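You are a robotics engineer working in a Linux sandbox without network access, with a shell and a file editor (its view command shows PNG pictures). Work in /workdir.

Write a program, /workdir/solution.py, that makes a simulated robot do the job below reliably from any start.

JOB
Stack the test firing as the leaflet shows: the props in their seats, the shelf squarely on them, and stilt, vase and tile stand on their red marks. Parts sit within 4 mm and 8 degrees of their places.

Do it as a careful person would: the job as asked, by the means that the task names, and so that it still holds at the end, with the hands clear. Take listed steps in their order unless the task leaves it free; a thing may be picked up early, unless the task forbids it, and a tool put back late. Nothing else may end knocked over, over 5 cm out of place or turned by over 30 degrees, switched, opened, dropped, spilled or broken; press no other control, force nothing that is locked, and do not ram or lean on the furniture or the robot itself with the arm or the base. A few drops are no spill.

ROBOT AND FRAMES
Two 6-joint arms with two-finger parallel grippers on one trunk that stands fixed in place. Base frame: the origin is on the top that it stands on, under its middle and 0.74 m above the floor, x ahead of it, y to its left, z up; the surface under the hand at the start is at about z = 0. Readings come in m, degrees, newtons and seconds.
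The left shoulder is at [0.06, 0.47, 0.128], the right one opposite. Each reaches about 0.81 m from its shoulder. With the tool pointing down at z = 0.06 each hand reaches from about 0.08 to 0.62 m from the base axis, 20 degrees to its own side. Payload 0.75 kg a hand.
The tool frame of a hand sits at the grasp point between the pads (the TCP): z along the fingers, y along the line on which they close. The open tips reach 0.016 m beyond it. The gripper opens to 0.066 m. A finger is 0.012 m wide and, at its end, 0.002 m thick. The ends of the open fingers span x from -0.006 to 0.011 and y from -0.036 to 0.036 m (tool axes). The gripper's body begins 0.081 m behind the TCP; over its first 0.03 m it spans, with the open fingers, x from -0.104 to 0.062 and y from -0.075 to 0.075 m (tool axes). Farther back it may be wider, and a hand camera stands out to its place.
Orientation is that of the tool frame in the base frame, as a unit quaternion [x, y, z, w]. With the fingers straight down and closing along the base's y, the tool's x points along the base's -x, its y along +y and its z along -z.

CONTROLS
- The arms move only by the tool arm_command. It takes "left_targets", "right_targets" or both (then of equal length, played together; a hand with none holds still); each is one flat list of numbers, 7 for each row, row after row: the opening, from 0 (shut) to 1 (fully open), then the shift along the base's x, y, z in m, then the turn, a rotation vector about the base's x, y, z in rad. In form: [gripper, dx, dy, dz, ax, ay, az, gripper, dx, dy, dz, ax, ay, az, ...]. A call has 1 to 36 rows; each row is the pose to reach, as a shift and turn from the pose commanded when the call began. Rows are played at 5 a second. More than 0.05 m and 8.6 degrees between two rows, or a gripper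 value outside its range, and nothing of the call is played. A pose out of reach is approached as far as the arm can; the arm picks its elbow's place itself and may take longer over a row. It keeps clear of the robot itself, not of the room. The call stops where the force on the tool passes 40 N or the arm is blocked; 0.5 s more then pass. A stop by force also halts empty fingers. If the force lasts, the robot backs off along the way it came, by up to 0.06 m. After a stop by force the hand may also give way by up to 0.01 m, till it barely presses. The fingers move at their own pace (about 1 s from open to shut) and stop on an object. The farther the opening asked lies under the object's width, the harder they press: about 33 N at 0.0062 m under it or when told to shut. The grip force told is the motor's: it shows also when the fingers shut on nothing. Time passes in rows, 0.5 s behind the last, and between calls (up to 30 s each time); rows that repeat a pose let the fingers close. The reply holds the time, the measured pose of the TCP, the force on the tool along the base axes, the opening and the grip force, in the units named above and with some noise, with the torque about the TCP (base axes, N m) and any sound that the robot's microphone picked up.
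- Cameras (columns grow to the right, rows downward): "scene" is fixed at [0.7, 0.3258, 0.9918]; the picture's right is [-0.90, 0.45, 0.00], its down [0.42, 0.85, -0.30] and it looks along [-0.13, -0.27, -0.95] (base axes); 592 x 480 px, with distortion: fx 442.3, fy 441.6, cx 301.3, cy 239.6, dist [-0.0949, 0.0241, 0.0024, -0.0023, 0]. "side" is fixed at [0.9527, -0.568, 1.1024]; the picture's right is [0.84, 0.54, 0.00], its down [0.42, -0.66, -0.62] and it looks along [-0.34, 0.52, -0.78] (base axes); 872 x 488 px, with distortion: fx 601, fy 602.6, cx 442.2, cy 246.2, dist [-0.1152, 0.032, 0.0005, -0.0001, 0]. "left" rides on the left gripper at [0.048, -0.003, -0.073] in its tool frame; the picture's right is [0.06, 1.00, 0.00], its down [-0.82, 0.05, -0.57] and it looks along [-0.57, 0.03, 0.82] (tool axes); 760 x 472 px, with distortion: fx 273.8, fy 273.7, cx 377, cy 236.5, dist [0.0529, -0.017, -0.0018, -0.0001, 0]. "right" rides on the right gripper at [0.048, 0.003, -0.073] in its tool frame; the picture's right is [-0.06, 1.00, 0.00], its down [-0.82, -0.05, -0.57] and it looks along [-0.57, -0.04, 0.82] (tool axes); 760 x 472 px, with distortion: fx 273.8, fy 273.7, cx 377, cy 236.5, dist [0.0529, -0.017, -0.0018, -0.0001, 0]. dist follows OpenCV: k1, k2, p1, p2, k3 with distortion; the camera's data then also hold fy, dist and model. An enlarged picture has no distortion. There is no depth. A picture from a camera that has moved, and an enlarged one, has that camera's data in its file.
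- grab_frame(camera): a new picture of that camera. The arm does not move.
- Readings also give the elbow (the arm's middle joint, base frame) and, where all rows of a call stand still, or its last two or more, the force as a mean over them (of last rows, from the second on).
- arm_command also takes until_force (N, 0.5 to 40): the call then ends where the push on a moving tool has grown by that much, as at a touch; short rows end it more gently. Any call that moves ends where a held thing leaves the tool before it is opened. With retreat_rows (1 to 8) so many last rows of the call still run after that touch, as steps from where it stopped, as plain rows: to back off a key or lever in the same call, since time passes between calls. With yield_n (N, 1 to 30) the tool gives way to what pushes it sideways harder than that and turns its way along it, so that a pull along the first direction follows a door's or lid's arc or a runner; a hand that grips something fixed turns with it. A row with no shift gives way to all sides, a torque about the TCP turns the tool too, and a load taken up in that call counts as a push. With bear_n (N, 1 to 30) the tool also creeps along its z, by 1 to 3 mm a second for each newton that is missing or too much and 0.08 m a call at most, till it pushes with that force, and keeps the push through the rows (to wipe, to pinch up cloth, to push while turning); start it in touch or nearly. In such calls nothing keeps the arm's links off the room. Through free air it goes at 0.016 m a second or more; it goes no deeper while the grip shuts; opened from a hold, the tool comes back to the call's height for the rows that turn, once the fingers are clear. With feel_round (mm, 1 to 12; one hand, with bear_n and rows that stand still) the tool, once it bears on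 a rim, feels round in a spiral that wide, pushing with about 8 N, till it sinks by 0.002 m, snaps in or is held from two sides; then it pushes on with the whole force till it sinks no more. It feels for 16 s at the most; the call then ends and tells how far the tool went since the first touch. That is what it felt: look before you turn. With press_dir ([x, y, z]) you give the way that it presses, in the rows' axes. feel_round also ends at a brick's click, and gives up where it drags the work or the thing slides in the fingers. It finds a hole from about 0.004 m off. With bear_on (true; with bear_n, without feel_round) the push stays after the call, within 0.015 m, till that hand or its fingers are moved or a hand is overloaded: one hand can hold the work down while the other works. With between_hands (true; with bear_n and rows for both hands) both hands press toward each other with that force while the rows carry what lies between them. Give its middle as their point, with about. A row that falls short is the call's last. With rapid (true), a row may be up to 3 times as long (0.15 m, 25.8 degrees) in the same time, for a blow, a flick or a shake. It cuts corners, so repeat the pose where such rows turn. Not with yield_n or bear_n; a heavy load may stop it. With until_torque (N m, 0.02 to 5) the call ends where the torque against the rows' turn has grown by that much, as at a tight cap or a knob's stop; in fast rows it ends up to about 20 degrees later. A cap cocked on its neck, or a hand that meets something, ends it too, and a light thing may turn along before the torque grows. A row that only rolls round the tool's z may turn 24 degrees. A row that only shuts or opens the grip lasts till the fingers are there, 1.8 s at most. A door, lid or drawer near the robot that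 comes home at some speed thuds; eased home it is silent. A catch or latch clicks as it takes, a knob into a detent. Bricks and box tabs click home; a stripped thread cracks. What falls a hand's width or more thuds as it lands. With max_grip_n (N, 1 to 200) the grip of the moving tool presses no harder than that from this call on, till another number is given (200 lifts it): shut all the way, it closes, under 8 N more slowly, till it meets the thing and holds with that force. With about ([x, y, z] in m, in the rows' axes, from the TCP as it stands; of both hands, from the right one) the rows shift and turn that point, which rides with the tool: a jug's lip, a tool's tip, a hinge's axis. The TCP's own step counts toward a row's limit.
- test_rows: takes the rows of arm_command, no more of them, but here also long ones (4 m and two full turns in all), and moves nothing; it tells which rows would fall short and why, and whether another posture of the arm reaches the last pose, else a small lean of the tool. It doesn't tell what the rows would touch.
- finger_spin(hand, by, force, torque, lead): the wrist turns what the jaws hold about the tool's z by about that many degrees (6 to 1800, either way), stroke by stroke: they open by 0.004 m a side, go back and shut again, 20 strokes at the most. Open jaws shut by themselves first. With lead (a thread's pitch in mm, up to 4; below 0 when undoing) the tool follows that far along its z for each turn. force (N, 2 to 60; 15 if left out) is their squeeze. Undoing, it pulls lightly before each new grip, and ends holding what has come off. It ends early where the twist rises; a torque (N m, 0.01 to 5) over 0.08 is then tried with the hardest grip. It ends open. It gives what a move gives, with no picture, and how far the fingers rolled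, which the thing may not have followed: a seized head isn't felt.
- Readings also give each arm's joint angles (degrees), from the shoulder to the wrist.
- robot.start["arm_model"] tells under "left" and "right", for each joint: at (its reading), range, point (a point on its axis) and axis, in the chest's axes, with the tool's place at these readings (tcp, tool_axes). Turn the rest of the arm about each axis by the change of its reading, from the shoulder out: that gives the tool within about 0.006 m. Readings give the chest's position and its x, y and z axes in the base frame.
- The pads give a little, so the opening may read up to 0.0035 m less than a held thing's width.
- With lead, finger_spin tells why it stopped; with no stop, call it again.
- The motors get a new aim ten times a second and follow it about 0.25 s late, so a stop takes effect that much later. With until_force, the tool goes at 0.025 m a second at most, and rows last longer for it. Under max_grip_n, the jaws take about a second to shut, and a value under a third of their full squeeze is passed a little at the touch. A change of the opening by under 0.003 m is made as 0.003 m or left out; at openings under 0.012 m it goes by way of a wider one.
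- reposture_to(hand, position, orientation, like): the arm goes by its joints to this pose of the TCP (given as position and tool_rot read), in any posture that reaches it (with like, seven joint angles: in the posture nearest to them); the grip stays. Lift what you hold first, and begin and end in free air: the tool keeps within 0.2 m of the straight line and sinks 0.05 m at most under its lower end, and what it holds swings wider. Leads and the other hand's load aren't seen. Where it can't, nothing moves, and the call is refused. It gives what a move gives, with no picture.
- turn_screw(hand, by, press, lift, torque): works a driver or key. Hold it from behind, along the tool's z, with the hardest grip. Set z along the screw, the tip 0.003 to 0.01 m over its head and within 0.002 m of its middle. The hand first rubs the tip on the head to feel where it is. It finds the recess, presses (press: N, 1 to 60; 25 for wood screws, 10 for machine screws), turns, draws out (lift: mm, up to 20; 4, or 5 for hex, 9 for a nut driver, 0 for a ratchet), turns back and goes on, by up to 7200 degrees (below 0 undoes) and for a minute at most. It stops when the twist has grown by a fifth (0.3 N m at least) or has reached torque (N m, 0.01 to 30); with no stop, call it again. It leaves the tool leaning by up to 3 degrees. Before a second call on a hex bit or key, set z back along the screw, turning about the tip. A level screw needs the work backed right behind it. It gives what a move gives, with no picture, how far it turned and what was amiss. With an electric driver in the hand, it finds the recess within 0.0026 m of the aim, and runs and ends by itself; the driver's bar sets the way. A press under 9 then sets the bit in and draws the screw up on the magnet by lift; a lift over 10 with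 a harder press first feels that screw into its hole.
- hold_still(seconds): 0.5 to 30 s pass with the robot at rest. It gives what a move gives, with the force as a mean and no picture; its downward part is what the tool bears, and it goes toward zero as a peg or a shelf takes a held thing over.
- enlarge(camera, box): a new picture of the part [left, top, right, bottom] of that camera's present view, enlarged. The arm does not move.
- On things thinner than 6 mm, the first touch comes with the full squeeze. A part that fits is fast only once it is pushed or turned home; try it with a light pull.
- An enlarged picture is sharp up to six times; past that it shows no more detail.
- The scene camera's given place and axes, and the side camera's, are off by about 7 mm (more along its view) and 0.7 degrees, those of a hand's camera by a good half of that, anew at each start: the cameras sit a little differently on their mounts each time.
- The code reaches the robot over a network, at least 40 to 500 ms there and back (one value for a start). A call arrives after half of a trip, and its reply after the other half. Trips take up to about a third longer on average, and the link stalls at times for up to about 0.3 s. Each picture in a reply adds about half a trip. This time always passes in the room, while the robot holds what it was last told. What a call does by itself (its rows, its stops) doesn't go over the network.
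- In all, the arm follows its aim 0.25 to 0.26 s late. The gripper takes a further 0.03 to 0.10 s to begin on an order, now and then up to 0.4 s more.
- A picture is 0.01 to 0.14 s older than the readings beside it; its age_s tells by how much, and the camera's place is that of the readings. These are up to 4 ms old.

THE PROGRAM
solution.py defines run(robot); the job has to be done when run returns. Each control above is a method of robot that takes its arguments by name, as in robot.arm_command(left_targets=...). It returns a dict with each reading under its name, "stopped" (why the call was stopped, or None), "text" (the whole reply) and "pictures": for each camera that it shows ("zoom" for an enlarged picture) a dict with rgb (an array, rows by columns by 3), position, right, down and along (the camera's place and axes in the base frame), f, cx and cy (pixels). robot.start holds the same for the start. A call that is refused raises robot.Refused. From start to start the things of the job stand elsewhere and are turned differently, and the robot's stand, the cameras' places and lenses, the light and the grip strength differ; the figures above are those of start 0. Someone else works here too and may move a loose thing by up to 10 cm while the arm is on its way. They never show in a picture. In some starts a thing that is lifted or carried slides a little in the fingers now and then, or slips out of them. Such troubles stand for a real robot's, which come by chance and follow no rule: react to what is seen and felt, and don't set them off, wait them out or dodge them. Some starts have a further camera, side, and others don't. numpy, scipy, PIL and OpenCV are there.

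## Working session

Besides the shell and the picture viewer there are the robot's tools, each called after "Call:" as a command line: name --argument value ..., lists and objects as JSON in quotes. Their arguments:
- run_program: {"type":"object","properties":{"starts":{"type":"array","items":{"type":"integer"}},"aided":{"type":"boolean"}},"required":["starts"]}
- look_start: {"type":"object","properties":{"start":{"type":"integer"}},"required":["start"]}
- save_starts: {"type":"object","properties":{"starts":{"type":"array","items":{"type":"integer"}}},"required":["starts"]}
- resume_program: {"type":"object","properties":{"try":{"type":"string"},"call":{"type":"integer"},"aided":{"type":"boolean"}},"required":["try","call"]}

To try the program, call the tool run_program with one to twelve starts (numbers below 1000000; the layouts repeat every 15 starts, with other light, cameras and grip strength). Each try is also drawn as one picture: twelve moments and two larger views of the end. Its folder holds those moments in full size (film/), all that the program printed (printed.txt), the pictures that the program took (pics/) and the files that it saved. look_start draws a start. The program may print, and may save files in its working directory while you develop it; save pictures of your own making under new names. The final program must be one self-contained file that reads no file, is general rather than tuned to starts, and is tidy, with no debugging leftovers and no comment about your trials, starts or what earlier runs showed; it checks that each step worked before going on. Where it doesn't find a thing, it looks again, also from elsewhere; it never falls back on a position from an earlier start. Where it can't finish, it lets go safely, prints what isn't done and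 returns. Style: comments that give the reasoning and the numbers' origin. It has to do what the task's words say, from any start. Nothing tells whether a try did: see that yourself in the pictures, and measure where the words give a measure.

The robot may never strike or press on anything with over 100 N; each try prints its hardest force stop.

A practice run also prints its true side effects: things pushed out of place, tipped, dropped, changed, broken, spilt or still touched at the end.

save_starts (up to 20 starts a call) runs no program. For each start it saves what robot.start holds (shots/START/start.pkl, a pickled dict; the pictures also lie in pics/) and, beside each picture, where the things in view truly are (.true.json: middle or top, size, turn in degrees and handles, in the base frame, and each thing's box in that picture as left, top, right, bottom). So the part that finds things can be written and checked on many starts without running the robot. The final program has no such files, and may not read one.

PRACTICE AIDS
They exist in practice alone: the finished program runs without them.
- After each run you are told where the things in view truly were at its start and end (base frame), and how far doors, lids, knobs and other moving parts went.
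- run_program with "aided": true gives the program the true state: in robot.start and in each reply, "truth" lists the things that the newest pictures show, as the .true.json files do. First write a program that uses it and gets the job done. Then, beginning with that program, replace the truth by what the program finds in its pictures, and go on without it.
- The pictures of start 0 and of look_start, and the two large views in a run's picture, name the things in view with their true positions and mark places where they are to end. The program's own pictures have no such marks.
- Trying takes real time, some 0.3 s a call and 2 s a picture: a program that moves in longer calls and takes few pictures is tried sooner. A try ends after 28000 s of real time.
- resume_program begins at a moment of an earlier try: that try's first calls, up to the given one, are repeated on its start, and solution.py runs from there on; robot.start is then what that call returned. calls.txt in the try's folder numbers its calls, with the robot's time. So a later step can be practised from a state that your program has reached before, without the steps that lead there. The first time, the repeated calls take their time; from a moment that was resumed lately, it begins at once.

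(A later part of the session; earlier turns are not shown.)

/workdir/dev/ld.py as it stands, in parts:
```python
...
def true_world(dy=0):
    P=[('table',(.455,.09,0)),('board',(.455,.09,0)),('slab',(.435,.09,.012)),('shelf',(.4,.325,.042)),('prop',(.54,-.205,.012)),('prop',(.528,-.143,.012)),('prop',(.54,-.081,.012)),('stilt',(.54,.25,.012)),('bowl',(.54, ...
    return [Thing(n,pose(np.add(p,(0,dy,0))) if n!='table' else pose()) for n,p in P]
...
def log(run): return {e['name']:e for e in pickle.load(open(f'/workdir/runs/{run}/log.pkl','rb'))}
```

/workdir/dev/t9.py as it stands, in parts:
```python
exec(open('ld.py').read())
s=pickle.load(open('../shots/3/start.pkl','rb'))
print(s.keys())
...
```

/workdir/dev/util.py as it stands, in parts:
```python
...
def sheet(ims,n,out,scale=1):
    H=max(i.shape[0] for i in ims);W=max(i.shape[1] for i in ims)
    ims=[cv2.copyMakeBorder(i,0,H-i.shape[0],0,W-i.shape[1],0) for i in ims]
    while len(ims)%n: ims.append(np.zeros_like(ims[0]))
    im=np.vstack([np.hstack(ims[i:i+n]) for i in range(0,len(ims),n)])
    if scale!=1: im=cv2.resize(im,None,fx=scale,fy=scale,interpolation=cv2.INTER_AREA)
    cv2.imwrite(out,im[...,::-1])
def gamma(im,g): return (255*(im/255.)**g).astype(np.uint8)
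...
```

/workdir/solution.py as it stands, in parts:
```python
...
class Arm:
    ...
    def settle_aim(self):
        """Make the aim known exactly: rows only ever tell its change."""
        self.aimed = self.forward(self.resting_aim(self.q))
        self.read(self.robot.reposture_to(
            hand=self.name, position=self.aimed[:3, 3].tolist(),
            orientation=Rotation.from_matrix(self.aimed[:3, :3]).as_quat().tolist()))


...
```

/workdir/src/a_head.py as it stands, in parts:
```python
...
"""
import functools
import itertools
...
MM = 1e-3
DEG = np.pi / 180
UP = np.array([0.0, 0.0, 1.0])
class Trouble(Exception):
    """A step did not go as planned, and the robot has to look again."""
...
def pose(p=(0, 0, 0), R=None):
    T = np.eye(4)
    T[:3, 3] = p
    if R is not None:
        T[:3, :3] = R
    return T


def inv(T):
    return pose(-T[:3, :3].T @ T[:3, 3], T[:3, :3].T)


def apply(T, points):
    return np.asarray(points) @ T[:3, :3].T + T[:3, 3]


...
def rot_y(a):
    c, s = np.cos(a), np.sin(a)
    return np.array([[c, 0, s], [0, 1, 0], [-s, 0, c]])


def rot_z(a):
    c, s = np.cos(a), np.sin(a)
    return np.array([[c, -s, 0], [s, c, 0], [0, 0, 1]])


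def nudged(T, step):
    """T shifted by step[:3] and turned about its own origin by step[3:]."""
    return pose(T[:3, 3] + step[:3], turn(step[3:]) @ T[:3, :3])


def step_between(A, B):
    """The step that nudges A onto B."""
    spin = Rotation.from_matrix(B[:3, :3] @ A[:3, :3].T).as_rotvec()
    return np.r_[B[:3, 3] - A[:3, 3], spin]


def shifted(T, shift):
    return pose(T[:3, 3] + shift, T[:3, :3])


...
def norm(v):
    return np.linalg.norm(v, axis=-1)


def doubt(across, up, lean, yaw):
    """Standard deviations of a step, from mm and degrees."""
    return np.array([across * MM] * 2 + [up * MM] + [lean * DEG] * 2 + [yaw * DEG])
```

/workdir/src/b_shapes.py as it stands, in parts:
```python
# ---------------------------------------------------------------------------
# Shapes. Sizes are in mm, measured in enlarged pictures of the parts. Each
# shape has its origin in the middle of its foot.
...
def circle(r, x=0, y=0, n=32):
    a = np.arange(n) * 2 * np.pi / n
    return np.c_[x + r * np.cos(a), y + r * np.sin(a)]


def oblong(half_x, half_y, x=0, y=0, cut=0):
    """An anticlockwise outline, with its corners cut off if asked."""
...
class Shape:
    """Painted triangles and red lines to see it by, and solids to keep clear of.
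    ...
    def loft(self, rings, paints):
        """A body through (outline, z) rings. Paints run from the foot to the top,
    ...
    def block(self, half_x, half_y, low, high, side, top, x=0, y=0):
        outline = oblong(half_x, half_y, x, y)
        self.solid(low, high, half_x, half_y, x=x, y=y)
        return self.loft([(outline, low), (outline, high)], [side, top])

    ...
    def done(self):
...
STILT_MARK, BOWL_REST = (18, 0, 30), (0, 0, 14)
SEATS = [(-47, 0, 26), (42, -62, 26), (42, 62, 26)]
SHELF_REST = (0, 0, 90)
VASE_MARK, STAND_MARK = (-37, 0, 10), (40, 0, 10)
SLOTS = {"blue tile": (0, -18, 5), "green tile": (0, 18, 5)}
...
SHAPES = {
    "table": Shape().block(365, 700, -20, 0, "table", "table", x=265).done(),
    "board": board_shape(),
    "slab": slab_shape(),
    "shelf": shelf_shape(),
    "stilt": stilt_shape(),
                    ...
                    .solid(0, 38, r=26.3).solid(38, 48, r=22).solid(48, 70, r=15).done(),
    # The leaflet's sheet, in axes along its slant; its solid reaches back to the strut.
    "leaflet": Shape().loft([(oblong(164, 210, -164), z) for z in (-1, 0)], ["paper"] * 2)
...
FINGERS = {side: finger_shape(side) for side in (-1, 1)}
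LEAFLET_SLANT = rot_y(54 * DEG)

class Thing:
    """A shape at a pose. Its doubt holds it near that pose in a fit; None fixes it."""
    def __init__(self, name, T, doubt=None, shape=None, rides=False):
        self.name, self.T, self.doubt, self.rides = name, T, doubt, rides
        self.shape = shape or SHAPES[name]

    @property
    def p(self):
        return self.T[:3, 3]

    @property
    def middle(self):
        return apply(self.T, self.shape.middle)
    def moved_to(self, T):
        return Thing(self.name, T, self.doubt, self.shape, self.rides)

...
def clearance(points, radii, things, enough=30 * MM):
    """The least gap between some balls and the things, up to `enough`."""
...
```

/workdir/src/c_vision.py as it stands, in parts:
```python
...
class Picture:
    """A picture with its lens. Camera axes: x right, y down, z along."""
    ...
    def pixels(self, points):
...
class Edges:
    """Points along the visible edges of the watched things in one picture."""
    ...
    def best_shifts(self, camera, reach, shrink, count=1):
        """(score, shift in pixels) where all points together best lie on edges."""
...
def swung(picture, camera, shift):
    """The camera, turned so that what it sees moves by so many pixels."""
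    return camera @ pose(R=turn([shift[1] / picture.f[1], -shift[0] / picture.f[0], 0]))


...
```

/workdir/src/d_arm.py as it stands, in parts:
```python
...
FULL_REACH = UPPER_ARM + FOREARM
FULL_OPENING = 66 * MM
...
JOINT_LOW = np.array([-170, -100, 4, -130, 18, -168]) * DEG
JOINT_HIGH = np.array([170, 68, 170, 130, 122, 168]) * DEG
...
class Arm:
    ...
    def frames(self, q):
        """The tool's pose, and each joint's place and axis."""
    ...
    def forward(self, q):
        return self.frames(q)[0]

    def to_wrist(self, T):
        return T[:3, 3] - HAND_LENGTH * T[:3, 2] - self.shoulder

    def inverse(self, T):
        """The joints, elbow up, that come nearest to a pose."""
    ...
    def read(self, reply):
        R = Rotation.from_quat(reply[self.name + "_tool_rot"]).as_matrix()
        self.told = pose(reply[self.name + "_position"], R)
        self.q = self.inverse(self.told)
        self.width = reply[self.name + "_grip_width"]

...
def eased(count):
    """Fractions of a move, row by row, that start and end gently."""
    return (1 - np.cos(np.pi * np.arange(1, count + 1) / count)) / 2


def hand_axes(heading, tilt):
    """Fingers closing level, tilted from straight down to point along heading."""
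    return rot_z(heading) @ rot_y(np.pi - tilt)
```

View /workdir/v/a.png

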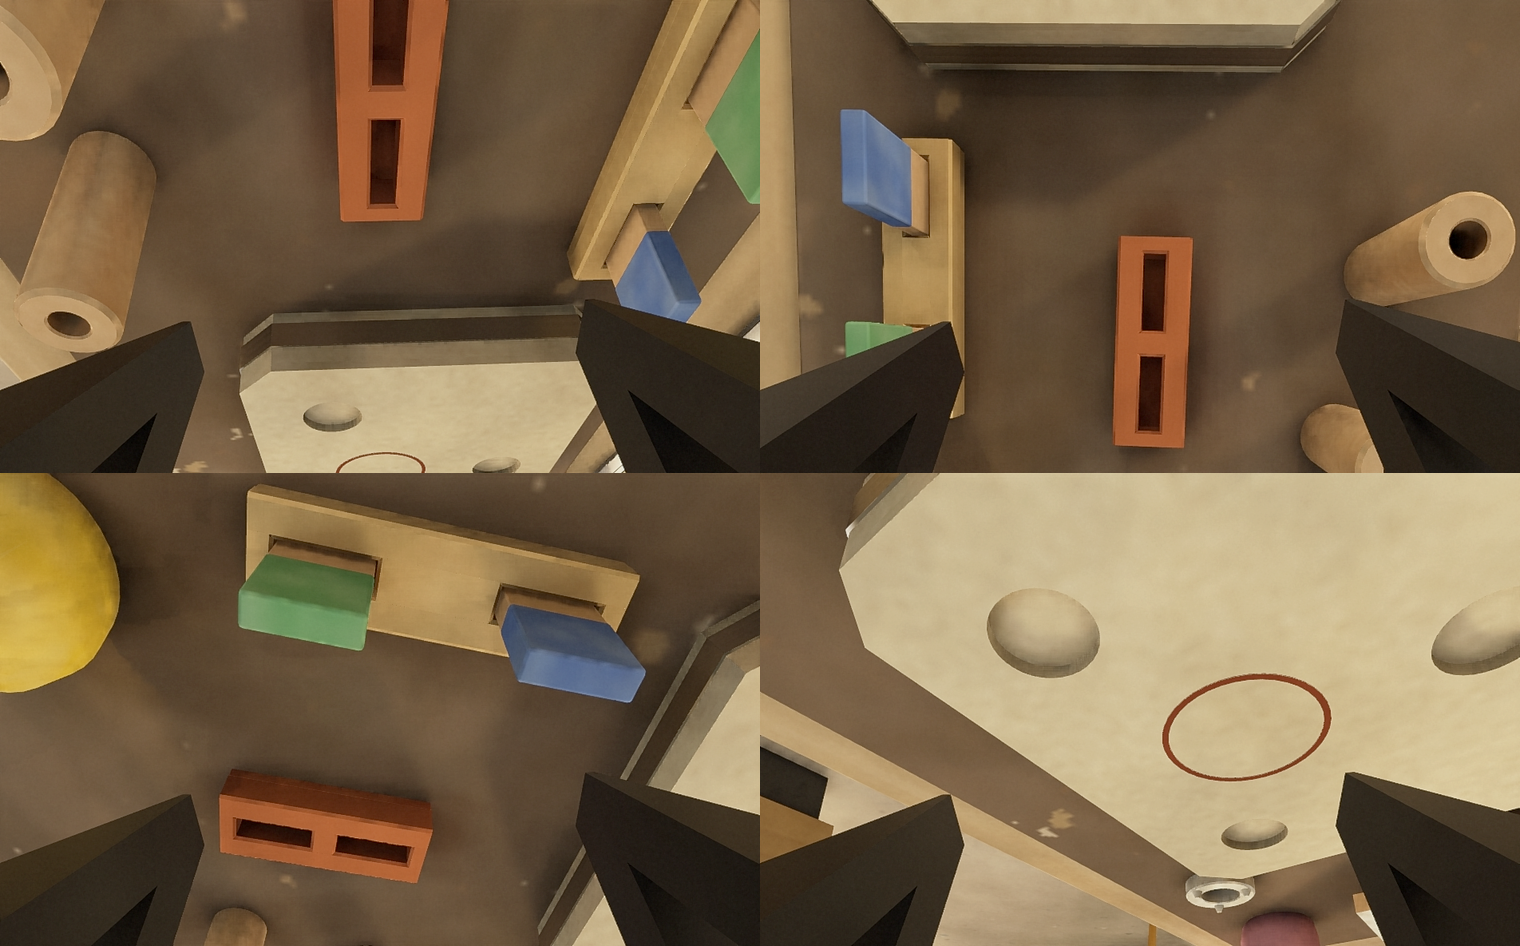

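```bash
cd /workdir; cat > src/e_hand.py <<'E'
# ---------------------------------------------------------------------------
# A hand: an arm that knows, from its camera, where its fingers truly are.
# ---------------------------------------------------------------------------
# The readings' error is modelled as an offset in each joint, a slack in each
# that is forgotten as the posture changes, and a shift of the arm's base against
# the frame in which the scene camera placed the things.
OFFSET_DOUBT = np.array([2, 2, 2, 3, 3, 3]) * DEG
SLACK_DOUBT, SLACK_MEMORY, SLACK_FLOOR = 0.35 * DEG, 60 * DEG, 0.06 * DEG
BASE_DOUBT = np.array([15, 15, 3]) * MM
# Balls round the gripper's body (x, y, z, radius in tool axes): the fingers'
# rail, the block behind it, the camera and the wrist.
BODY = np.array([(0, y, -88, 22) for y in range(-60, 61, 20)]
                + [(-90, 0, -84, 26), (-65, 0, -88, 26), (-40, 0, -100, 26)]
                + [(48, 0, -80, 16), (48, 0, -97, 16)]
                + [(0, 0, z, 38) for z in range(-120, -211, -30)]) * MM
LINK_RADIUS = 36 * MM
ROOM = 15 * MM  # the gap kept on the way; rows cut corners by less than this
ROW_SHIFT, ROW_TURN = 30 * MM, 8 * DEG  # the most for a row, under the limits
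# How far a thing may be from where it was last seen.
STANDING, IN_HAND = doubt(1.5, 0.05, 0.05, 1.5), doubt(1.5, 1.5, 2, 2)
NEAR, FAR = (7, 5, 4, 3, 2, 2), (18, 13, 9, 6, 4, 3, 2, 2)  # a fit's reaches, pixels
CLEAR_MATCH, POOR_MATCH = 0.6, 0.4  # shares of edge points that found their edge


class Hand(Arm):
    def __init__(self, robot, name, bench):
        super().__init__(robot, name)
        self.bench, self.held, self.grasp = bench, None, None
        self.mount = inv(self.told) @ Picture(robot.start["pictures"][name]).told
        self.error = np.zeros(15)
        self.error_cov = np.diag(np.r_[OFFSET_DOUBT, [SLACK_DOUBT] * 6, BASE_DOUBT] ** 2)
        # Parked ahead of its shoulder and a little outward, it hides nothing.
        self.home = self.inverse(pose(self.shoulder + (0.25, -0.08 * self.side, 0.11),
                                      hand_axes(0, 0)))

    def true_frames(self, q):
        T, places, axes = self.frames(q + self.error[:6] + self.error[6:12])
        return shifted(T, self.error[12:]), places + self.error[12:], axes

    @property
    def tool(self):
        return self.true_frames(self.q)[0]

    def joints_for(self, T):
        return self.inverse(shifted(T, -self.error[12:])) - self.error[:6] - self.error[6:12]

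    def span(self, T):
        return norm(self.to_wrist(T) - self.error[12:])

    def fingers(self, tool):
        return [Thing("finger", tool @ pose((0, side * self.width / 2, 0)), None, shape, True)
                for side, shape in FINGERS.items()]

    def hold(self, thing):
        """Take note that the thing rides with the hand from now on; None ends that."""
        if self.held:
            self.held.rides = False
        self.held = thing
        if thing:
            thing.rides, thing.doubt, self.grasp = True, IN_HAND, inv(self.tool) @ thing.T
        # A change of load bends the arm anew.
        self.give_cov[:, 0, 0] += (0.25 * DEG) ** 2
        self.error_cov[6:12, 6:12] += np.eye(6) * (0.15 * DEG) ** 2

    def follow(self, path, free=True):
        before = self.q
        try:
            super().follow(path, free)
        finally:
            kept = np.exp(-norm(self.q - before) / SLACK_MEMORY)
            scale = np.r_[np.ones(6), np.full(6, kept), np.ones(3)]
            self.error *= scale
            self.error_cov *= np.outer(scale, scale)
            self.error_cov[6:12, 6:12] += np.eye(6) * (
                (1 - kept ** 2) * SLACK_DOUBT ** 2 + SLACK_FLOOR ** 2)
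            if self.held:
                self.held.T = self.tool @ self.grasp

    # -- Looking ------------------------------------------------------------
    def find_mount(self):
        """Find the camera's true place on the hand, from the open fingertips."""
        zoom = self.robot.enlarge(camera=self.name, box=[230, 130, 530, 316])
        picture, fingers = Picture(zoom["pictures"]["zoom"]), self.fingers(pose())
        for finger in fingers:
            finger.rides = False
        cov = np.diag(doubt(4, 4, 0.4, 0.4) ** 2)
        fits = [Fit(picture, self.mount, cov, fingers, fingers, (50, 35, 25) + FAR[:-2],
                    nudged(self.mount, np.r_[aside, 0, 0, 0, 0]))
                for aside in [(0, 0), *circle(5 * MM, n=4)]]
        self.mount = max(fits, key=lambda fit: fit.share).camera
        return max(fit.share for fit in fits)

    def look(self):
        """Take a picture, and correct the hand's pose and the things' by it."""
        reply = self.robot.grab_frame(camera=self.name)
        self.read(reply)
        tool, places, axes = self.true_frames(self.q)
        camera = tool @ self.mount
        J = np.c_[np.cross(axes, camera[:3, 3] - places), axes].T
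        J = np.c_[J, J, np.eye(6, 3)]
        cov = J @ self.error_cov @ J.T
        if self.held:
            self.held.T = tool @ self.grasp
        fit = best_fit(Picture(reply["pictures"][self.name]), camera, cov,
                       self.bench.things + self.fingers(tool), self.bench.watched)
        if fit.share < POOR_MATCH:
            raise Trouble(f"the {self.name} camera does not show what was expected")
        gain = self.error_cov @ J.T @ np.linalg.inv(cov)
        self.error += gain @ step_between(camera, fit.camera)
        self.error_cov -= gain @ (cov - fit.camera_cov) @ gain.T
        for thing in self.bench.watched:
            twin = fit.seen[thing]
            thing.points, thing.share = twin.points, twin.share
            if thing.in_sight:
                thing.T = twin.T
        if self.held:
            self.grasp = self.mount @ inv(fit.camera) @ fit.seen[self.held].T
            self.held.T = self.tool @ self.grasp
        return fit

    # -- Moving -------------------------------------------------------------
    def gap(self, q, width, things, load=None):
        """The least gap between the things and the arm, with a (shape, grasp) load."""
        T, places, _ = self.true_frames(q)
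        fine = [shape.skin + (0, side * width / 2, 0) for side, shape in FINGERS.items()]
        fine = np.vstack(fine + ([apply(load[1], load[0].skin)] if load else []))
        links = np.r_[np.linspace(places[0], places[2], 9), np.linspace(places[2], places[3], 9)]
        points = np.r_[apply(T, fine), apply(T, BODY[:, :3]), links]
        radii = np.r_[np.zeros(len(fine)), BODY[:, 3], np.full(len(links), LINK_RADIUS)]
        return clearance(points, radii, things)

    def slide(self, T, pace=8 * MM, free=True):
        """Go straight to a pose nearby."""
        start, step = self.tool, step_between(self.tool, T)
        count = int(1.6 * max(norm(step[:3]) / pace, norm(step[3:]) / (3 * DEG))) + 2
        self.follow([self.joints_for(nudged(start, step * f)) for f in eased(count)], free)

    def raised(self, q, lift):
        """The joints that hold the tool higher up, drawn in where the reach ends."""
        T = shifted(self.true_frames(q)[0], lift * UP)
        way = self.to_wrist(T)
        level = np.sqrt(max(self.span(self.true_frames(q)[0]), 0.58) ** 2 - way[2] ** 2)
        return self.joints_for(shifted(T, way * (1, 1, 0) * min(level / norm(way[:2]) - 1, 0)))

    def leg(self, a, b):
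        """Rows of joint readings from a to b."""
        poses = [self.forward(q) for q in np.linspace(a, b, 7)]
        steps = np.array([step_between(*pair) for pair in zip(poses, poses[1:])])
        rows = 6 * max(norm(steps[:, :3]).max() / ROW_SHIFT, norm(steps[:, 3:]).max() / ROW_TURN)
        return [a + (b - a) * f for f in eased(int(1.7 * rows) + 2)] if rows > 0.03 else [b]

    def travel(self, q):
        """Go to a posture over the lowest way that keeps clear of everything."""
        things = [thing for thing in self.bench.things if thing is not self.held]
        load = self.held and (self.held.shape, self.grasp)
        ends = [(self.forward(end)[:3, 3], self.gap(end, self.width, things, load))
                for end in (self.q, q)]

        def clear(a, b):
            # Near its ends, a way cannot have much more room than they have.
            return all(self.gap(row, self.width, things, load) >= min(ROOM, *(
                gap - 2 * MM + 0.15 * norm(self.forward(row)[:3, 3] - p) for p, gap in ends))
                for row in np.linspace(a, b, 2 * len(self.leg(a, b))))

        lifts = itertools.product(np.array([0, 30, 60, 100, 150]) * MM, repeat=2)
        for first, last in sorted(lifts, key=sum):
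            corners = [self.q, self.raised(self.q, first), self.raised(q, last), q]
            legs = list(zip(corners, corners[1:]))
            if all(clear(*leg) for leg in legs):
                return self.follow([row for leg in legs for row in self.leg(*leg)])
        raise Trouble(f"the {self.name} arm finds no clear way")

    def steer(self, target, within):
        """Look and correct, till the tool is within so much of target()."""
        for _ in range(6):
            self.look()
            miss = step_between(self.tool, target())
            # A degree counts as much as it moves a point 35 mm away.
            if max(norm(miss[:2]), abs(miss[2]) / 1.5, 35 * MM * norm(miss[3:])) < within:
                return
            self.slide(target())


def best_fit(picture, camera, cov, things, watched):
    """Fit from the expected camera; where that matches badly, from likely others."""
    fit = Fit(picture, camera, cov, things, watched, NEAR)
    chance = np.random.default_rng(0)
    for count in (1, 12, 40):
        if fit.share >= CLEAR_MATCH:
            break
        guesses = [camera] + [nudged(camera, step) for step in
                              chance.multivariate_normal(np.zeros(6), cov, count - 1)]
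        found = [(score, swung(picture, guess, shift)) for guess in guesses
                 for score, shift in Edges(picture, guess, things, watched, 12)
                 .best_shifts(guess, 60, 3)]
        found.sort(key=lambda pair: -pair[0])
        fits = [Fit(picture, camera, cov, things, watched, FAR, first) for _, first in found[:3]]
        fit = max([fit, *fits], key=lambda fit: fit.share)
    return fit


E
python - <<'E'
import re
p='/workdir/src/b_shapes.py'; s=open(p).read()
s=s.replace('''        self.shape = shape or SHAPES[name]
''','''        self.shape = shape or SHAPES[name]
        # Of the last look: its edge points in view, and the share of them that matched.
        self.points, self.share = 0, 0.0

    @property
    def in_sight(self):
        return self.points >= 20 and self.share >= 0.45
''')
open(p,'w').write(s)
E
cat > src/f_plan.py <<'E'
# ---------------------------------------------------------------------------
# Planning: which hand takes a part, and how, so that both ends of its trip are
# within reach and leave room for the hand.
# ---------------------------------------------------------------------------
PAD = np.array([3, 0, 11]) * MM  # the middle of the fingertips' pads, in tool axes
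STAND_OFF = 35 * MM  # from here on the fingers go straight in, steered by the camera
HOVER = 22 * MM  # and from this height a part goes straight down
LONGEST_SPAN = FULL_REACH - 11 * MM  # leaves the elbow some 20 degrees of bend
TILTS = np.arange(-30, 71, 10)
# For each part: the point between the pads (mm), the hand's headings (degrees)
# and the part's width there. Props and tiles hang from above their middles; the
# shelf is taken by the bar between its two finger holes.
TILE_GRIPS = [((0, y, 37), [90], 7) for y in (-4, 0, 4)] + [((0, 0, 38), [0], 26)]
GRIPS = {
    "stilt": [((0, 0, 8), range(0, 120, 15), 42)],
    "bowl": [((0, 0, 25), [0], 57)],
    "prop": [((0, 0, 50), [0], 25)],
    "shelf": [((0, 0, 6), [0, 180], 24)],
    "vase": [((0, 0, 21), [0], 52.6)],
    "stand": [((0, y, 11), [90], 25.8) for y in (-24, -12, 0, 12, 24)],
    "blue tile": TILE_GRIPS,
    "green tile": TILE_GRIPS,
}
Grip = collections.namedtuple("Grip", "T width opening cost")
Trip = collections.namedtuple("Trip", "cost hand grip take put")


def grips_on(thing):
    for point, headings, width in GRIPS[thing.name]:
        for heading, tilt in itertools.product(headings, TILTS):
            R = hand_axes(heading * DEG, tilt * DEG)
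            # A steep hand sees its target from above, and a grip over the middle
            # of a part is not twisted by its weight.
            cost = (tilt / 45) ** 2 + (point[1] / 25) ** 2
            yield Grip(pose(np.array(point) * MM - R @ PAD, R), width * MM,
                       min((width + 18) * MM, FULL_OPENING), cost)


def alike_turns(shape):
    """The turns about the vertical that leave a shape as it was."""
    return [pose(R=rot_z(a)) for a in np.arange(0, 2 * np.pi - 1e-6, shape.period or 10 * DEG)]


def backed(tool, by):
    return tool @ pose((0, 0, -by))


def strain(hand, tools):
    """What the poses cost the arm: infinite out of its reach, high near its limits."""
    span = max(hand.span(T) for T in tools)
    if span > LONGEST_SPAN:
        return np.inf
    joints = np.array([hand.joints_for(T) for T in tools])
    spare = min((joints - JOINT_LOW).min(), (JOINT_HIGH - joints).min())
    if spare < 0:
        return np.inf
    return max(1 - (LONGEST_SPAN - span) / (25 * MM), 0) ** 2 + max(1 - spare / (10 * DEG), 0) ** 2


def best_turn(hand, thing, at, grip, others):
    """(cost, turn) of the best way to hold a thing that stands at a pose."""
    there = thing.moved_to(at)
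    options = []
    for spin in alike_turns(thing.shape):
        tool = at @ spin @ grip.T
        tools = [tool, backed(tool, STAND_OFF), shifted(tool, HOVER * UP)]
        options.append((strain(hand, tools), spin, tools))
    best = (np.inf, None)
    for cost, spin, tools in sorted(options, key=lambda option: option[0]):
        if cost >= best[0]:
            break
        joints = [hand.joints_for(T) for T in tools]
        gap = min(hand.gap(q, grip.opening, others) for q in joints)
        if gap > 1 * MM and hand.gap(joints[0], grip.opening, [there]) > 1 * MM:
            sight = np.linspace((tools[0] @ hand.mount)[:3, 3], at[:3, 3] + 12 * MM * UP, 12)
            hidden = clearance(sight[:-3], 0, others, 8 * MM) < 8 * MM
            cost += 3 * max(1 - gap / (10 * MM), 0) ** 2 + 2 * hidden
            best = min(best, (cost, spin), key=lambda option: option[0])
    return best


def best_trip(hands, thing, start, goal, others):
    """The cheapest way for one hand to carry a thing from start to goal, if any."""
    best = Trip(np.inf, *[None] * 4)
    for grip in sorted(grips_on(thing), key=lambda grip: grip.cost):
        for hand in hands:
            cost, spins = grip.cost, []
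            for at in (goal, start):
                if cost < best.cost:
                    more, spin = best_turn(hand, thing, at, grip, others)
                    cost += more
                    spins.append(spin)
            if cost < best.cost:
                best = Trip(cost, hand, grip, *spins[::-1])
    return best


E
sed -i 's/^import functools/import collections\nimport functools/' src/a_head.py
cd dev; cat > t10.py <<'E'
exec(open('ld.py').read())
class R: start=pickle.load(open('../shots/3/start.pkl','rb'))
class B: pass
def leaflet(cx,cy,yaw): return Thing('leaflet',pose((cx,cy,0),rot_z(yaw*DEG))@pose((0.0965,0,0),LEAFLET_SLANT))
hands=[Hand(R,n,B) for n in('left','right')]
for dy,lf in ((0,(.167,.009,0)),(0,(.193,.157,0)),(-0.1,(.18,.1,0))):
    W=true_world(dy)+[leaflet(*lf)]; N={t.name:t for t in W}; props=[t for t in W if t.name=='prop']
    print('---',dy,lf)
    for t,b,o in [(N['stilt'],'slab',STILT_MARK),(N['bowl'],'stilt',BOWL_REST),(props[2],'slab',SEATS[2]),(props[1],'slab',SEATS[0]),(props[0],'slab',SEATS[1]),(N['shelf'],'slab',SHELF_REST),(N['vase'],'shelf',VASE_MARK),(N['stand'],'shelf',STAND_MARK),(N['green tile'],'stand',SLOTS['green tile']),(N['blue tile'],'stand',SLOTS['blue tile'])]:
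        goal=N[b].T@pose(np.array(o)*MM); t0=time.process_time()
        others=[x for x in W if x is not t]
        tr=best_trip(hands,t,t.T,goal,others)
        if tr.hand:
            s=''
            for at,sp in ((t.T,tr.take),(goal,tr.put)):
                T=at@sp@tr.grip.T; q=tr.hand.joints_for(T)
                s+=f' | head {np.degrees(np.arctan2(-T[0,1],T[1,1])):.0f} span {tr.hand.span(T):.3f} gap {tr.hand.gap(q,tr.grip.opening,others)/MM:.1f} q {(q/DEG).round()}'
            print(t.name,tr.hand.name,round(tr.cost,2),'tilt',round(np.degrees(np.arctan2(-tr.grip.T[2,0],-tr.grip.T[2,2]))),'w',round(tr.grip.width/MM),s,round(time.process_time()-t0,1))
        else: print(t.name,'NONE',round(time.process_time()-t0,1))
        t.T=goal
E
python t10.py
```

```text
--- 0 (0.167, 0.009, 0)
stilt left 2.94 tilt 0 w 42  | head -60 span 0.540 gap 3.0 q [ 25.  41.  65.   0.  74. -35.] | head 180 span 0.560 gap 3.0 q [  44.   43.   56.    0.   81. -136.] 0.9
bowl left 0.05 tilt -10 w 57  | head -0 span 0.547 gap 19.2 q [14. 41. 62.  2. 86. 13.] | head 70 span 0.555 gap 24.5 q [ 40.  39.  59.  10.  80. 109.] 0.0
prop left 1.43 tilt 50 w 25  | head -50 span 0.576 gap 28.0 q [49. 53. 48.  2. 29. -3.] | head -120 span 0.537 gap 30.0 q [  20.   41.   66.   49.   86. -110.] 0.2
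prop right 0.45 tilt 30 w 25  | head -0 span 0.504 gap 19.0 q [ 42.  32.  79. -26.  49.  56.] | head 60 span 0.565 gap 12.1 q [60. 43. 54.  0. 53. -1.] 0.1
prop right 0.45 tilt 30 w 25  | head -0 span 0.476 gap 30.0 q [ 35.  26.  88. -25.  43.  50.] | head 50 span 0.565 gap 13.2 q [50. 43. 54. -0. 53.  0.] 0.1
shelf left 0.05 tilt 10 w 24  | head -0 span 0.362 gap 19.4 q [ 25.   5. 118.  -6.  48.  29.] | head -0 span 0.544 gap 10.4 q [48. 33. 63. -8. 77. 49.] 0.0
vase right 0.79 tilt 40 w 53  | head -0 span 0.338 gap 12.6 q [ 55.  12. 123. -62.  36. 104.] | head 40 span 0.556 gap 13.8 q [ 64.  38.  58. -20.  48.  32.] 0.1
stand right 4.35 tilt 50 w 26  | head 90 span 0.440 gap 3.8 q [  25.   32.   98.   68.   48. -112.] | head 90 span 0.584 gap 3.8 q [ 43.  50.  43.  42.  56. -61.] 0.3
green tile left 3.05 tilt 30 w 7  | head -90 span 0.584 gap 17.8 q [ 57.  53.  42.  18.  61. -38.] | head -90 span 0.530 gap 17.1 q [ 32.  27.  69.  27.  70. -65.] 0.2
blue tile right 1.78 tilt 60 w 7  | head 90 span 0.387 gap 21.0 q [  36.   24.  112.   92.   44. -127.] | head 90 span 0.566 gap 17.0 q [ 41.  44.  53.  57.  51. -74.] 0.2
--- 0 (0.193, 0.157, 0)
stilt left 4.37 tilt -20 w 42  | head -135 span 0.514 gap 1.7 q [ 33.  37.  75. -22.  65. -94.] | head 105 span 0.498 gap 1.7 q [ 39.  31.  81.  14.  53. 137.] 0.6
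bowl left 0.21 tilt -20 w 57  | head 40 span 0.553 gap 18.7 q [ 8. 44. 60. 15. 90. 46.] | head 100 span 0.510 gap 9.4 q [ 39.  29.  77.  15.  60. 133.] 0.3
prop NONE 0.4
prop right 0.45 tilt 30 w 25  | head -0 span 0.504 gap 19.0 q [ 42.  32.  79. -26.  49.  56.] | head 60 span 0.565 gap 12.1 q [60. 43. 54.  0. 53. -1.] 0.5
prop right 0.45 tilt 30 w 25  | head -0 span 0.476 gap 30.0 q [ 35.  26.  88. -25.  43.  50.] | head 50 span 0.565 gap 13.2 q [50. 43. 54. -0. 53.  0.] 0.2
shelf NONE 0.0
vase right 0.79 tilt 40 w 53  | head -0 span 0.338 gap 12.6 q [ 55.  12. 123. -62.  36. 104.] | head 40 span 0.556 gap 13.8 q [ 64.  38.  58. -20.  48.  32.] 0.4
stand right 4.35 tilt 50 w 26  | head 90 span 0.440 gap 3.8 q [  25.   32.   98.   68.   48. -112.] | head 90 span 0.584 gap 3.8 q [ 43.  50.  43.  42.  56. -61.] 0.3
green tile right 4.47 tilt 70 w 7  | head 90 span 0.344 gap 14.8 q [  26.   24.  122.  100.   59. -144.] | head 90 span 0.569 gap 15.2 q [ 42.  49.  51.  72.  47. -85.] 0.2
blue tile right 1.78 tilt 60 w 7  | head 90 span 0.387 gap 21.0 q [  36.   24.  112.   92.   44. -127.] | head 90 span 0.566 gap 17.0 q [ 41.  44.  53.  57.  51. -74.] 0.2
--- -0.1 (0.18, 0.1, 0)
stilt left 4.37 tilt -20 w 42  | head 105 span 0.530 gap 1.7 q [ 28.  40.  69.  17.  58. 126.] | head 105 span 0.565 gap 1.7 q [ 48.  46.  53.  10.  63. 149.] 0.5
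bowl left 0.26 tilt -20 w 57  | head 60 span 0.552 gap 18.7 q [17. 43. 60. 20. 82. 73.] | head 110 span 0.570 gap 24.0 q [ 48.  44.  51.   8.  67. 156.] 0.0
prop right 1.07 tilt -30 w 25  | head 140 span 0.547 gap 25.6 q [ 42.  41.  62. -31.  74. -90.] | head -110 span 0.584 gap 19.9 q [ 48.  49.  42.  12.  61. 154.] 0.1
prop right 0.05 tilt -10 w 25  | head 90 span 0.557 gap 30.0 q [ 30.  41.  58.  -9.  86. -59.] | head -160 span 0.558 gap 26.5 q [  57.   39.   57.   -6.   76. -142.] 0.0
prop right 0.06 tilt -10 w 25  | head 70 span 0.551 gap 30.0 q [ 22.  40.  60.  -7.  87. -47.] | head -160 span 0.566 gap 9.9 q [  45.   41.   53.   -4.   77. -154.] 0.0
shelf NONE 0.0
vase right 0.2 tilt -20 w 53  | head -0 span 0.446 gap 14.7 q [23. 23. 96.  8. 79. 20.] | head -170 span 0.557 gap 14.7 q [  59.   34.   58.  -16.   75. -128.] 0.0
stand right 2.54 tilt -30 w 26  | head -90 span 0.432 gap 4.3 q [ 21.  25. 100.  38.  50.  88.] | head -90 span 0.572 gap 4.3 q [ 40.  42.  50.  24.  70. 126.] 0.2
green tile right 0.89 tilt 40 w 7  | head 90 span 0.342 gap 20.8 q [  20.    9.  123.   55.   48. -108.] | head 90 span 0.569 gap 16.8 q [ 39.  39.  51.  33.  65. -58.] 0.1
blue tile right 0.56 tilt -30 w 7  | head -90 span 0.383 gap 21.3 q [ 33.  12. 113.  37.  44.  98.] | head -90 span 0.569 gap 17.3 q [ 39.  37.  51.  24.  73. 125.] 0.0
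```

```bash
cd /workdir/dev; cat > t11.py <<'E'
exec(open('ld.py').read())
def leaflet(cx,cy,yaw): return Thing('leaflet',pose((cx,cy,0),rot_z(yaw*DEG))@pose((0.0965,0,0),LEAFLET_SLANT))
LF={}
for st in range(15):
    T=json.load(open(glob.glob(f'../shots/{st}/pics/*scene*.true.json')[0]))['things']
    l=[t for t in T if 'leaflet' in t['name']][0]; LF[st]=(l['centre'][0],l['centre'][1],l['yaw']-90); print(st,l['centre'],l['size'],l['yaw'])
pickle.dump(LF,open('leaflets.pkl','wb'))
ims=[]
for st in (0,1,2,3,5,8,9,10,11,12,13,14):
    L=log(f'011_start{st}')
    if 'side' not in L or len(ims)>=4: continue
    for n in ('side','scene'):
        P=Picture(L[n]['pic']); W=true_world(-0.1*(st==10)); lf=leaflet(*LF[st]); W.append(lf)
        f=best_fit(P,P.told,np.diag(doubt(7,7,.7,.7)**2),W,W[1:-1])
        im=cv2.resize(P.rgb,None,fx=1.5,fy=1.5,interpolation=cv2.INTER_CUBIC)
        px=(P.pixels(apply(inv(f.camera)@lf.T,lf.shape.points[4:]))+.5)*1.5-.5
        cv2.polylines(im,[px.round().astype(np.int32)],True,(255,0,0),1,cv2.LINE_AA); ims.append(im); print(st,n,f.share)
sheet(ims,2,'../v/a.png',0.75)
E
python t11.py
```

```text
0 [0.181, 0.025, 0.133] [0.42, 0.193, 0.265] 89.0
1 [0.19, 0.134, 0.133] [0.42, 0.193, 0.265] 88.0
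2 [0.167, 0.078, 0.133] [0.42, 0.193, 0.265] 93.0
3 [0.167, 0.009, 0.133] [0.42, 0.193, 0.265] 89.0
4 [0.181, 0.018, 0.133] [0.42, 0.193, 0.265] 94.0
5 [0.168, 0.058, 0.133] [0.42, 0.193, 0.265] 87.0
6 [0.174, 0.041, 0.133] [0.42, 0.193, 0.265] 85.0
7 [0.188, 0.105, 0.133] [0.42, 0.193, 0.265] 90.0
8 [0.164, 0.157, 0.133] [0.42, 0.193, 0.265] 91.0
9 [0.178, 0.063, 0.133] [0.42, 0.193, 0.265] 86.0
10 [0.186, 0.094, 0.133] [0.42, 0.193, 0.265] 92.0
11 [0.18, 0.077, 0.133] [0.42, 0.193, 0.265] 93.0
12 [0.176, 0.074, 0.133] [0.42, 0.193, 0.265] 86.0
13 [0.172, 0.124, 0.133] [0.42, 0.193, 0.265] 94.0
14 [0.193, 0.155, 0.133] [0.42, 0.193, 0.265] 88.0
0 side 0.8496350364963504
0 scene 0.9061624649859944
1 side 0.7885532591414944
1 scene 0.9208523592085236
```

View /workdir/v/a.png

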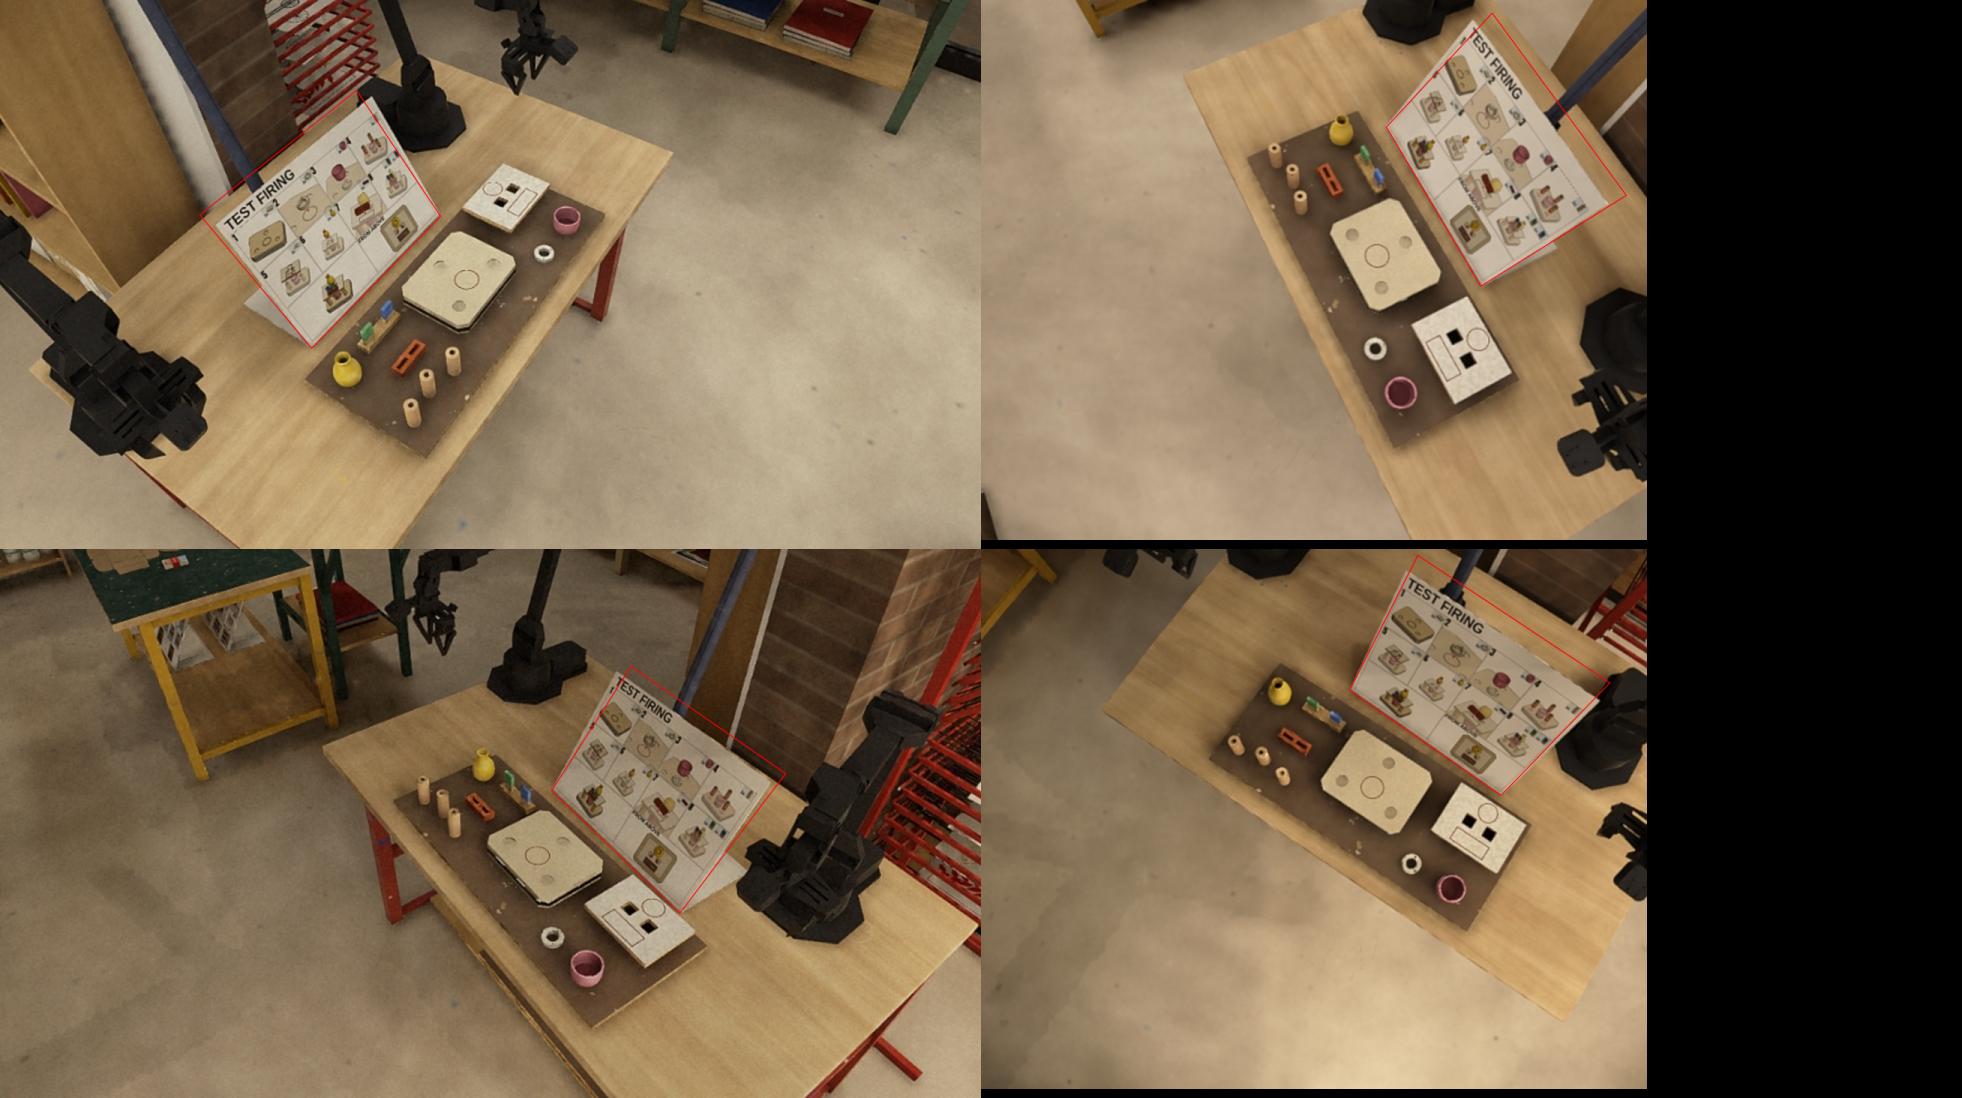

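```bash
cd /workdir/dev; cat > t12.py <<'E'
exec(open('ld.py').read())
LF=pickle.load(open('leaflets.pkl','rb'))
D=[]
for st in (0,1,2,3,5,8,14):
    L=log(f'011_start{st}')
    for n in ('side','scene'):
        if n not in L: continue
        P=Picture(L[n]['pic']); W=true_world(-0.1*(st==10))
        f=best_fit(P,P.told,np.diag(doubt(7,7,.7,.7)**2),W,W[1:]); D.append((st,P,f.camera,W))
for slant in (58,59,60,61,62,63,64):
  out=[]
  for H in (261,265,269):
    ln=H/np.sin(slant*DEG); sh=Shape().loft([(oblong(ln/2,210,-ln/2),z) for z in(-1,0)],['paper']*2).done(); s=[]
    for st,P,c,W in D:
        cx,cy,yaw=LF[st]
        lf=Thing('leaflet',pose((cx,cy,0),rot_z(yaw*DEG))@pose((0.0965,0,0),rot_y(slant*DEG)),doubt(2,.01,.01,.5),sh)
        f=Fit(P,c,np.diag(doubt(.1,.1,.01,.01)**2),W+[lf],[lf],(5,4,3,2)); s.append(f.share)
    out.append(np.mean(s))
  print(slant,np.array(out))
L=log('011_start14'); L2=log('011_start8'); print(list(L))
sheet([gamma(x[n]['pic']['rgb'],.7) for x in (L,L2) for n in ('scene','side') if n in x],2,'../v/a.png')
E
python t12.py
```

```text
58 [0.56 0.55 0.55]
59 [0.81 0.6  0.6 ]
60 [0.86 0.87 0.68]
61 [0.74 0.93 0.88]
62 [0.74 0.72 0.87]
63 [0.67 0.7  0.67]
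64 [0.6  0.6  0.64]
['scene', 'side', 'side_leaf', 'scene_leaf', 'scene_r', 'scene_l', 'scene_m', 'left_1', 'left_1_z', 'right_1', 'right_1_z', 'left_0.5', 'left_0.5_z', 'right_0.5', 'right_0.5_z', 'left_0.1', 'left_0.1_z', 'right_0.1', 'right_0.1_z']
```

View /workdir/v/a.png

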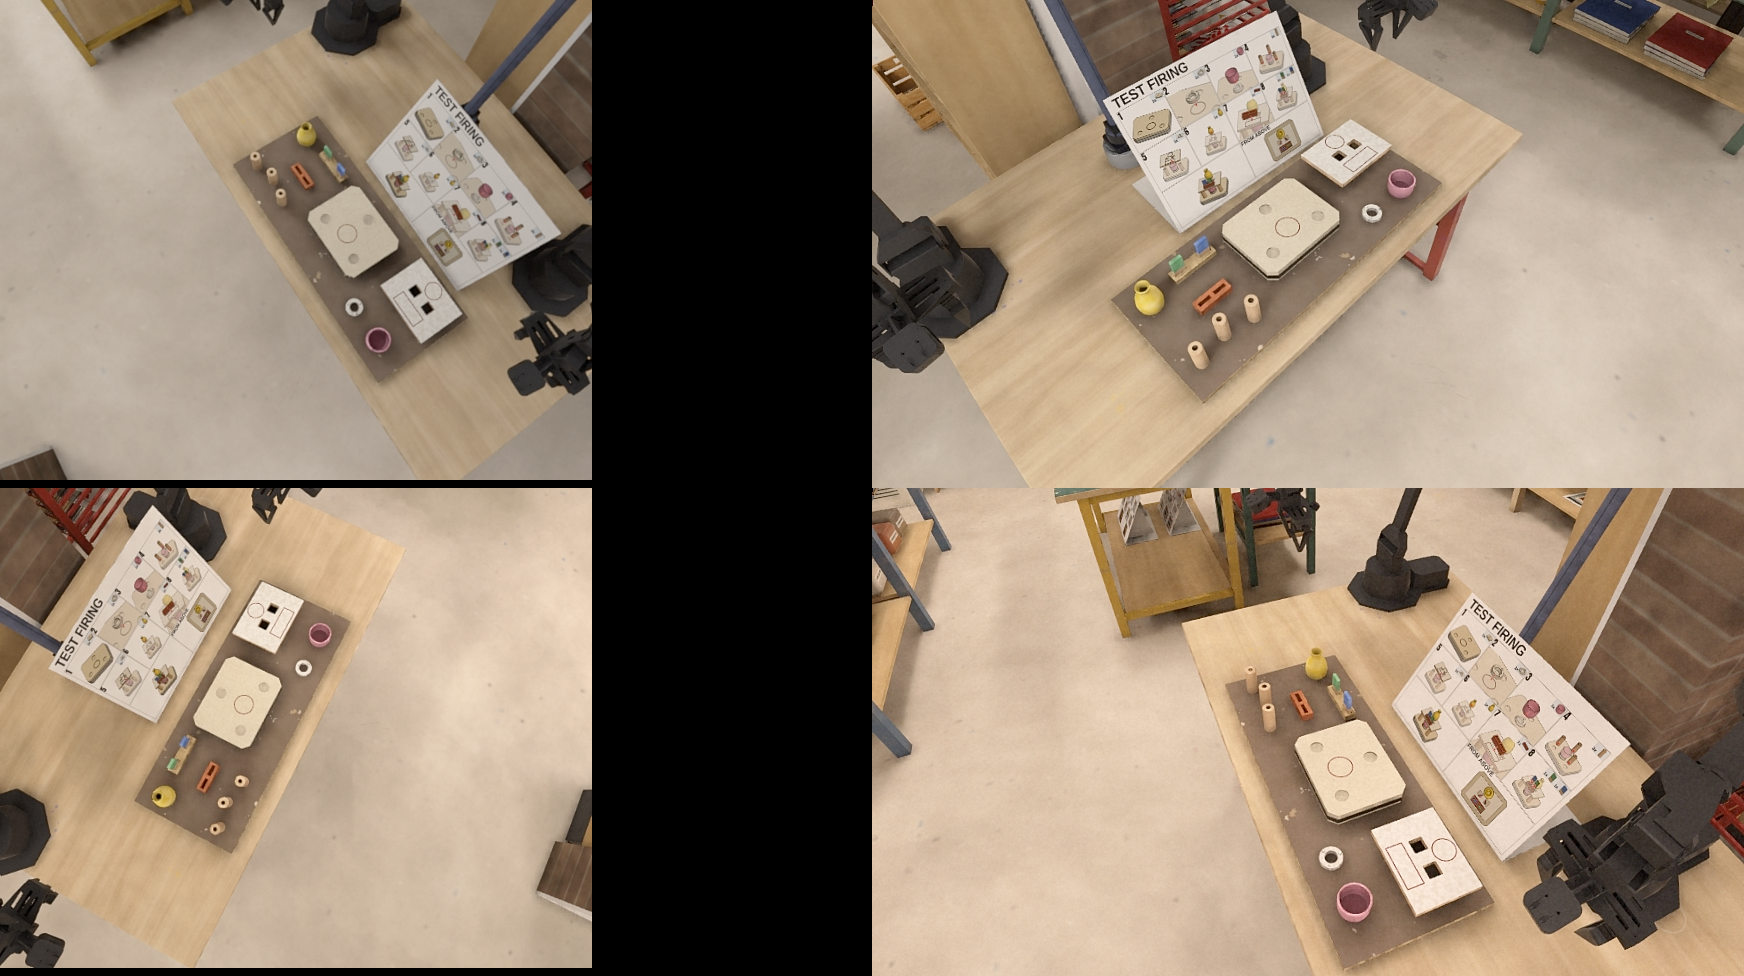

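```bash
cd /workdir; python - <<'E'
p='/workdir/src/b_shapes.py'; s=open(p).read()
a=s.index("    # The leaflet's sheet"); b=s.index("}\nFINGERS")
s=s[:a]+'''    # The leaflet's sheet, in axes along its slant, from the middle of its foot edge.
    "leaflet": Shape().block(151.5, 210, -2, 0, "paper", "paper", x=-151.5).done(),
'''+s[b:]
s=s.replace("rot_y(54 * DEG)","rot_y(61 * DEG)")
open(p,'w').write(s)
E
cat > dev/truth.py <<'E'
import pickle,time
np.set_printoptions(precision=2,suppress=True,linewidth=170)
U=np.r_[[MM]*3,[DEG]*3]
NAMES={'kiln prop':'prop','crown stilt':'stilt','glazed tea bowl':'bowl','slotted kiln shelf':'shelf','glazed bud vase':'vase','tile stand':'stand','dipped test tile':'tile','test firing leaflet':'leaflet','kiln floor slab':'slab','kiln ware board':'board'}
def truth_list(r):
    t=r.get('truth'); return t['things'] if isinstance(t,dict) else t
def truth_things(r):
    W=[Thing('table',pose())]; tiles=['blue tile','green tile']
    for t in sorted(truth_list(r),key=lambda t:-t['centre'][1]):
        n=NAMES[t['name']]; T=pose((*t['centre'][:2],t['foot_top_z'][0]),rot_z((t['yaw']-90)*DEG))
        if n=='tile': n=tiles.pop(0)
        if n=='leaflet': T=T@pose((0.0965,0,0),LEAFLET_SLANT)
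        W.append(Thing(n,T,None if n in('leaflet','slab','board') else STANDING))
    return W
E
cat > dev/e7.py <<'E'
def run(robot):
    class B: things=truth_things(robot.start); watched=things[1:]
    h=Hand(robot,'left',B); lf=[t for t in B.things if t.name=='leaflet'][0]
    h.follow(h.leg(h.q,h.home)); h.settle_aim(); print('mount',h.find_mount())
    for P in ((0.48,0.3,0.2),(0.45,0.25,0.15),(0.5,0.2,0.13)):
        h.travel(h.joints_for(pose(P,hand_axes(0,0)))); t=time.process_time(); f=h.look(); print(round(f.share,2),h.error[:12]/DEG,h.error[12:]/MM,round(time.process_time()-t,1))
    off=h.error[:6]+h.error[6:12]
    for q2 in (15,25,33,41,50,58):
        q=np.array([25,q2,min(100,92-q2),0,50,0])*DEG-off
        h.follow(h.leg(h.q,q))
        for a in np.arange(30,66,1.0):
            q[0]=a*DEG-off[0]
            try: h.follow(h.leg(h.q,q.copy()),False)
            except Trouble as e: print(e); break
            err=(q-h.q)/DEG
            if err[0]>1.2: break
        print('q2',q2,'aim',a,'true',(h.q+off)[:3]/DEG,'err',err,'gap',round(h.gap(h.q,0.066,[lf])/MM,1),h.tool[:3,3])
        q[0]=25*DEG; h.follow(h.leg(h.q,q))
    h.follow(h.leg(h.q,h.home))
E
cat > dev/mk.sh <<'E'
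#!/bin/bash
# mk.sh extra files...: solution.py = src + extras
cd /workdir; cat src/*.py "$@" > solution.py; python -c "import ast;ast.parse(open('/workdir/solution.py').read())"
E
chmod +x dev/mk.sh; dev/mk.sh dev/truth.py dev/e7.py
```

```text
(no output)
```

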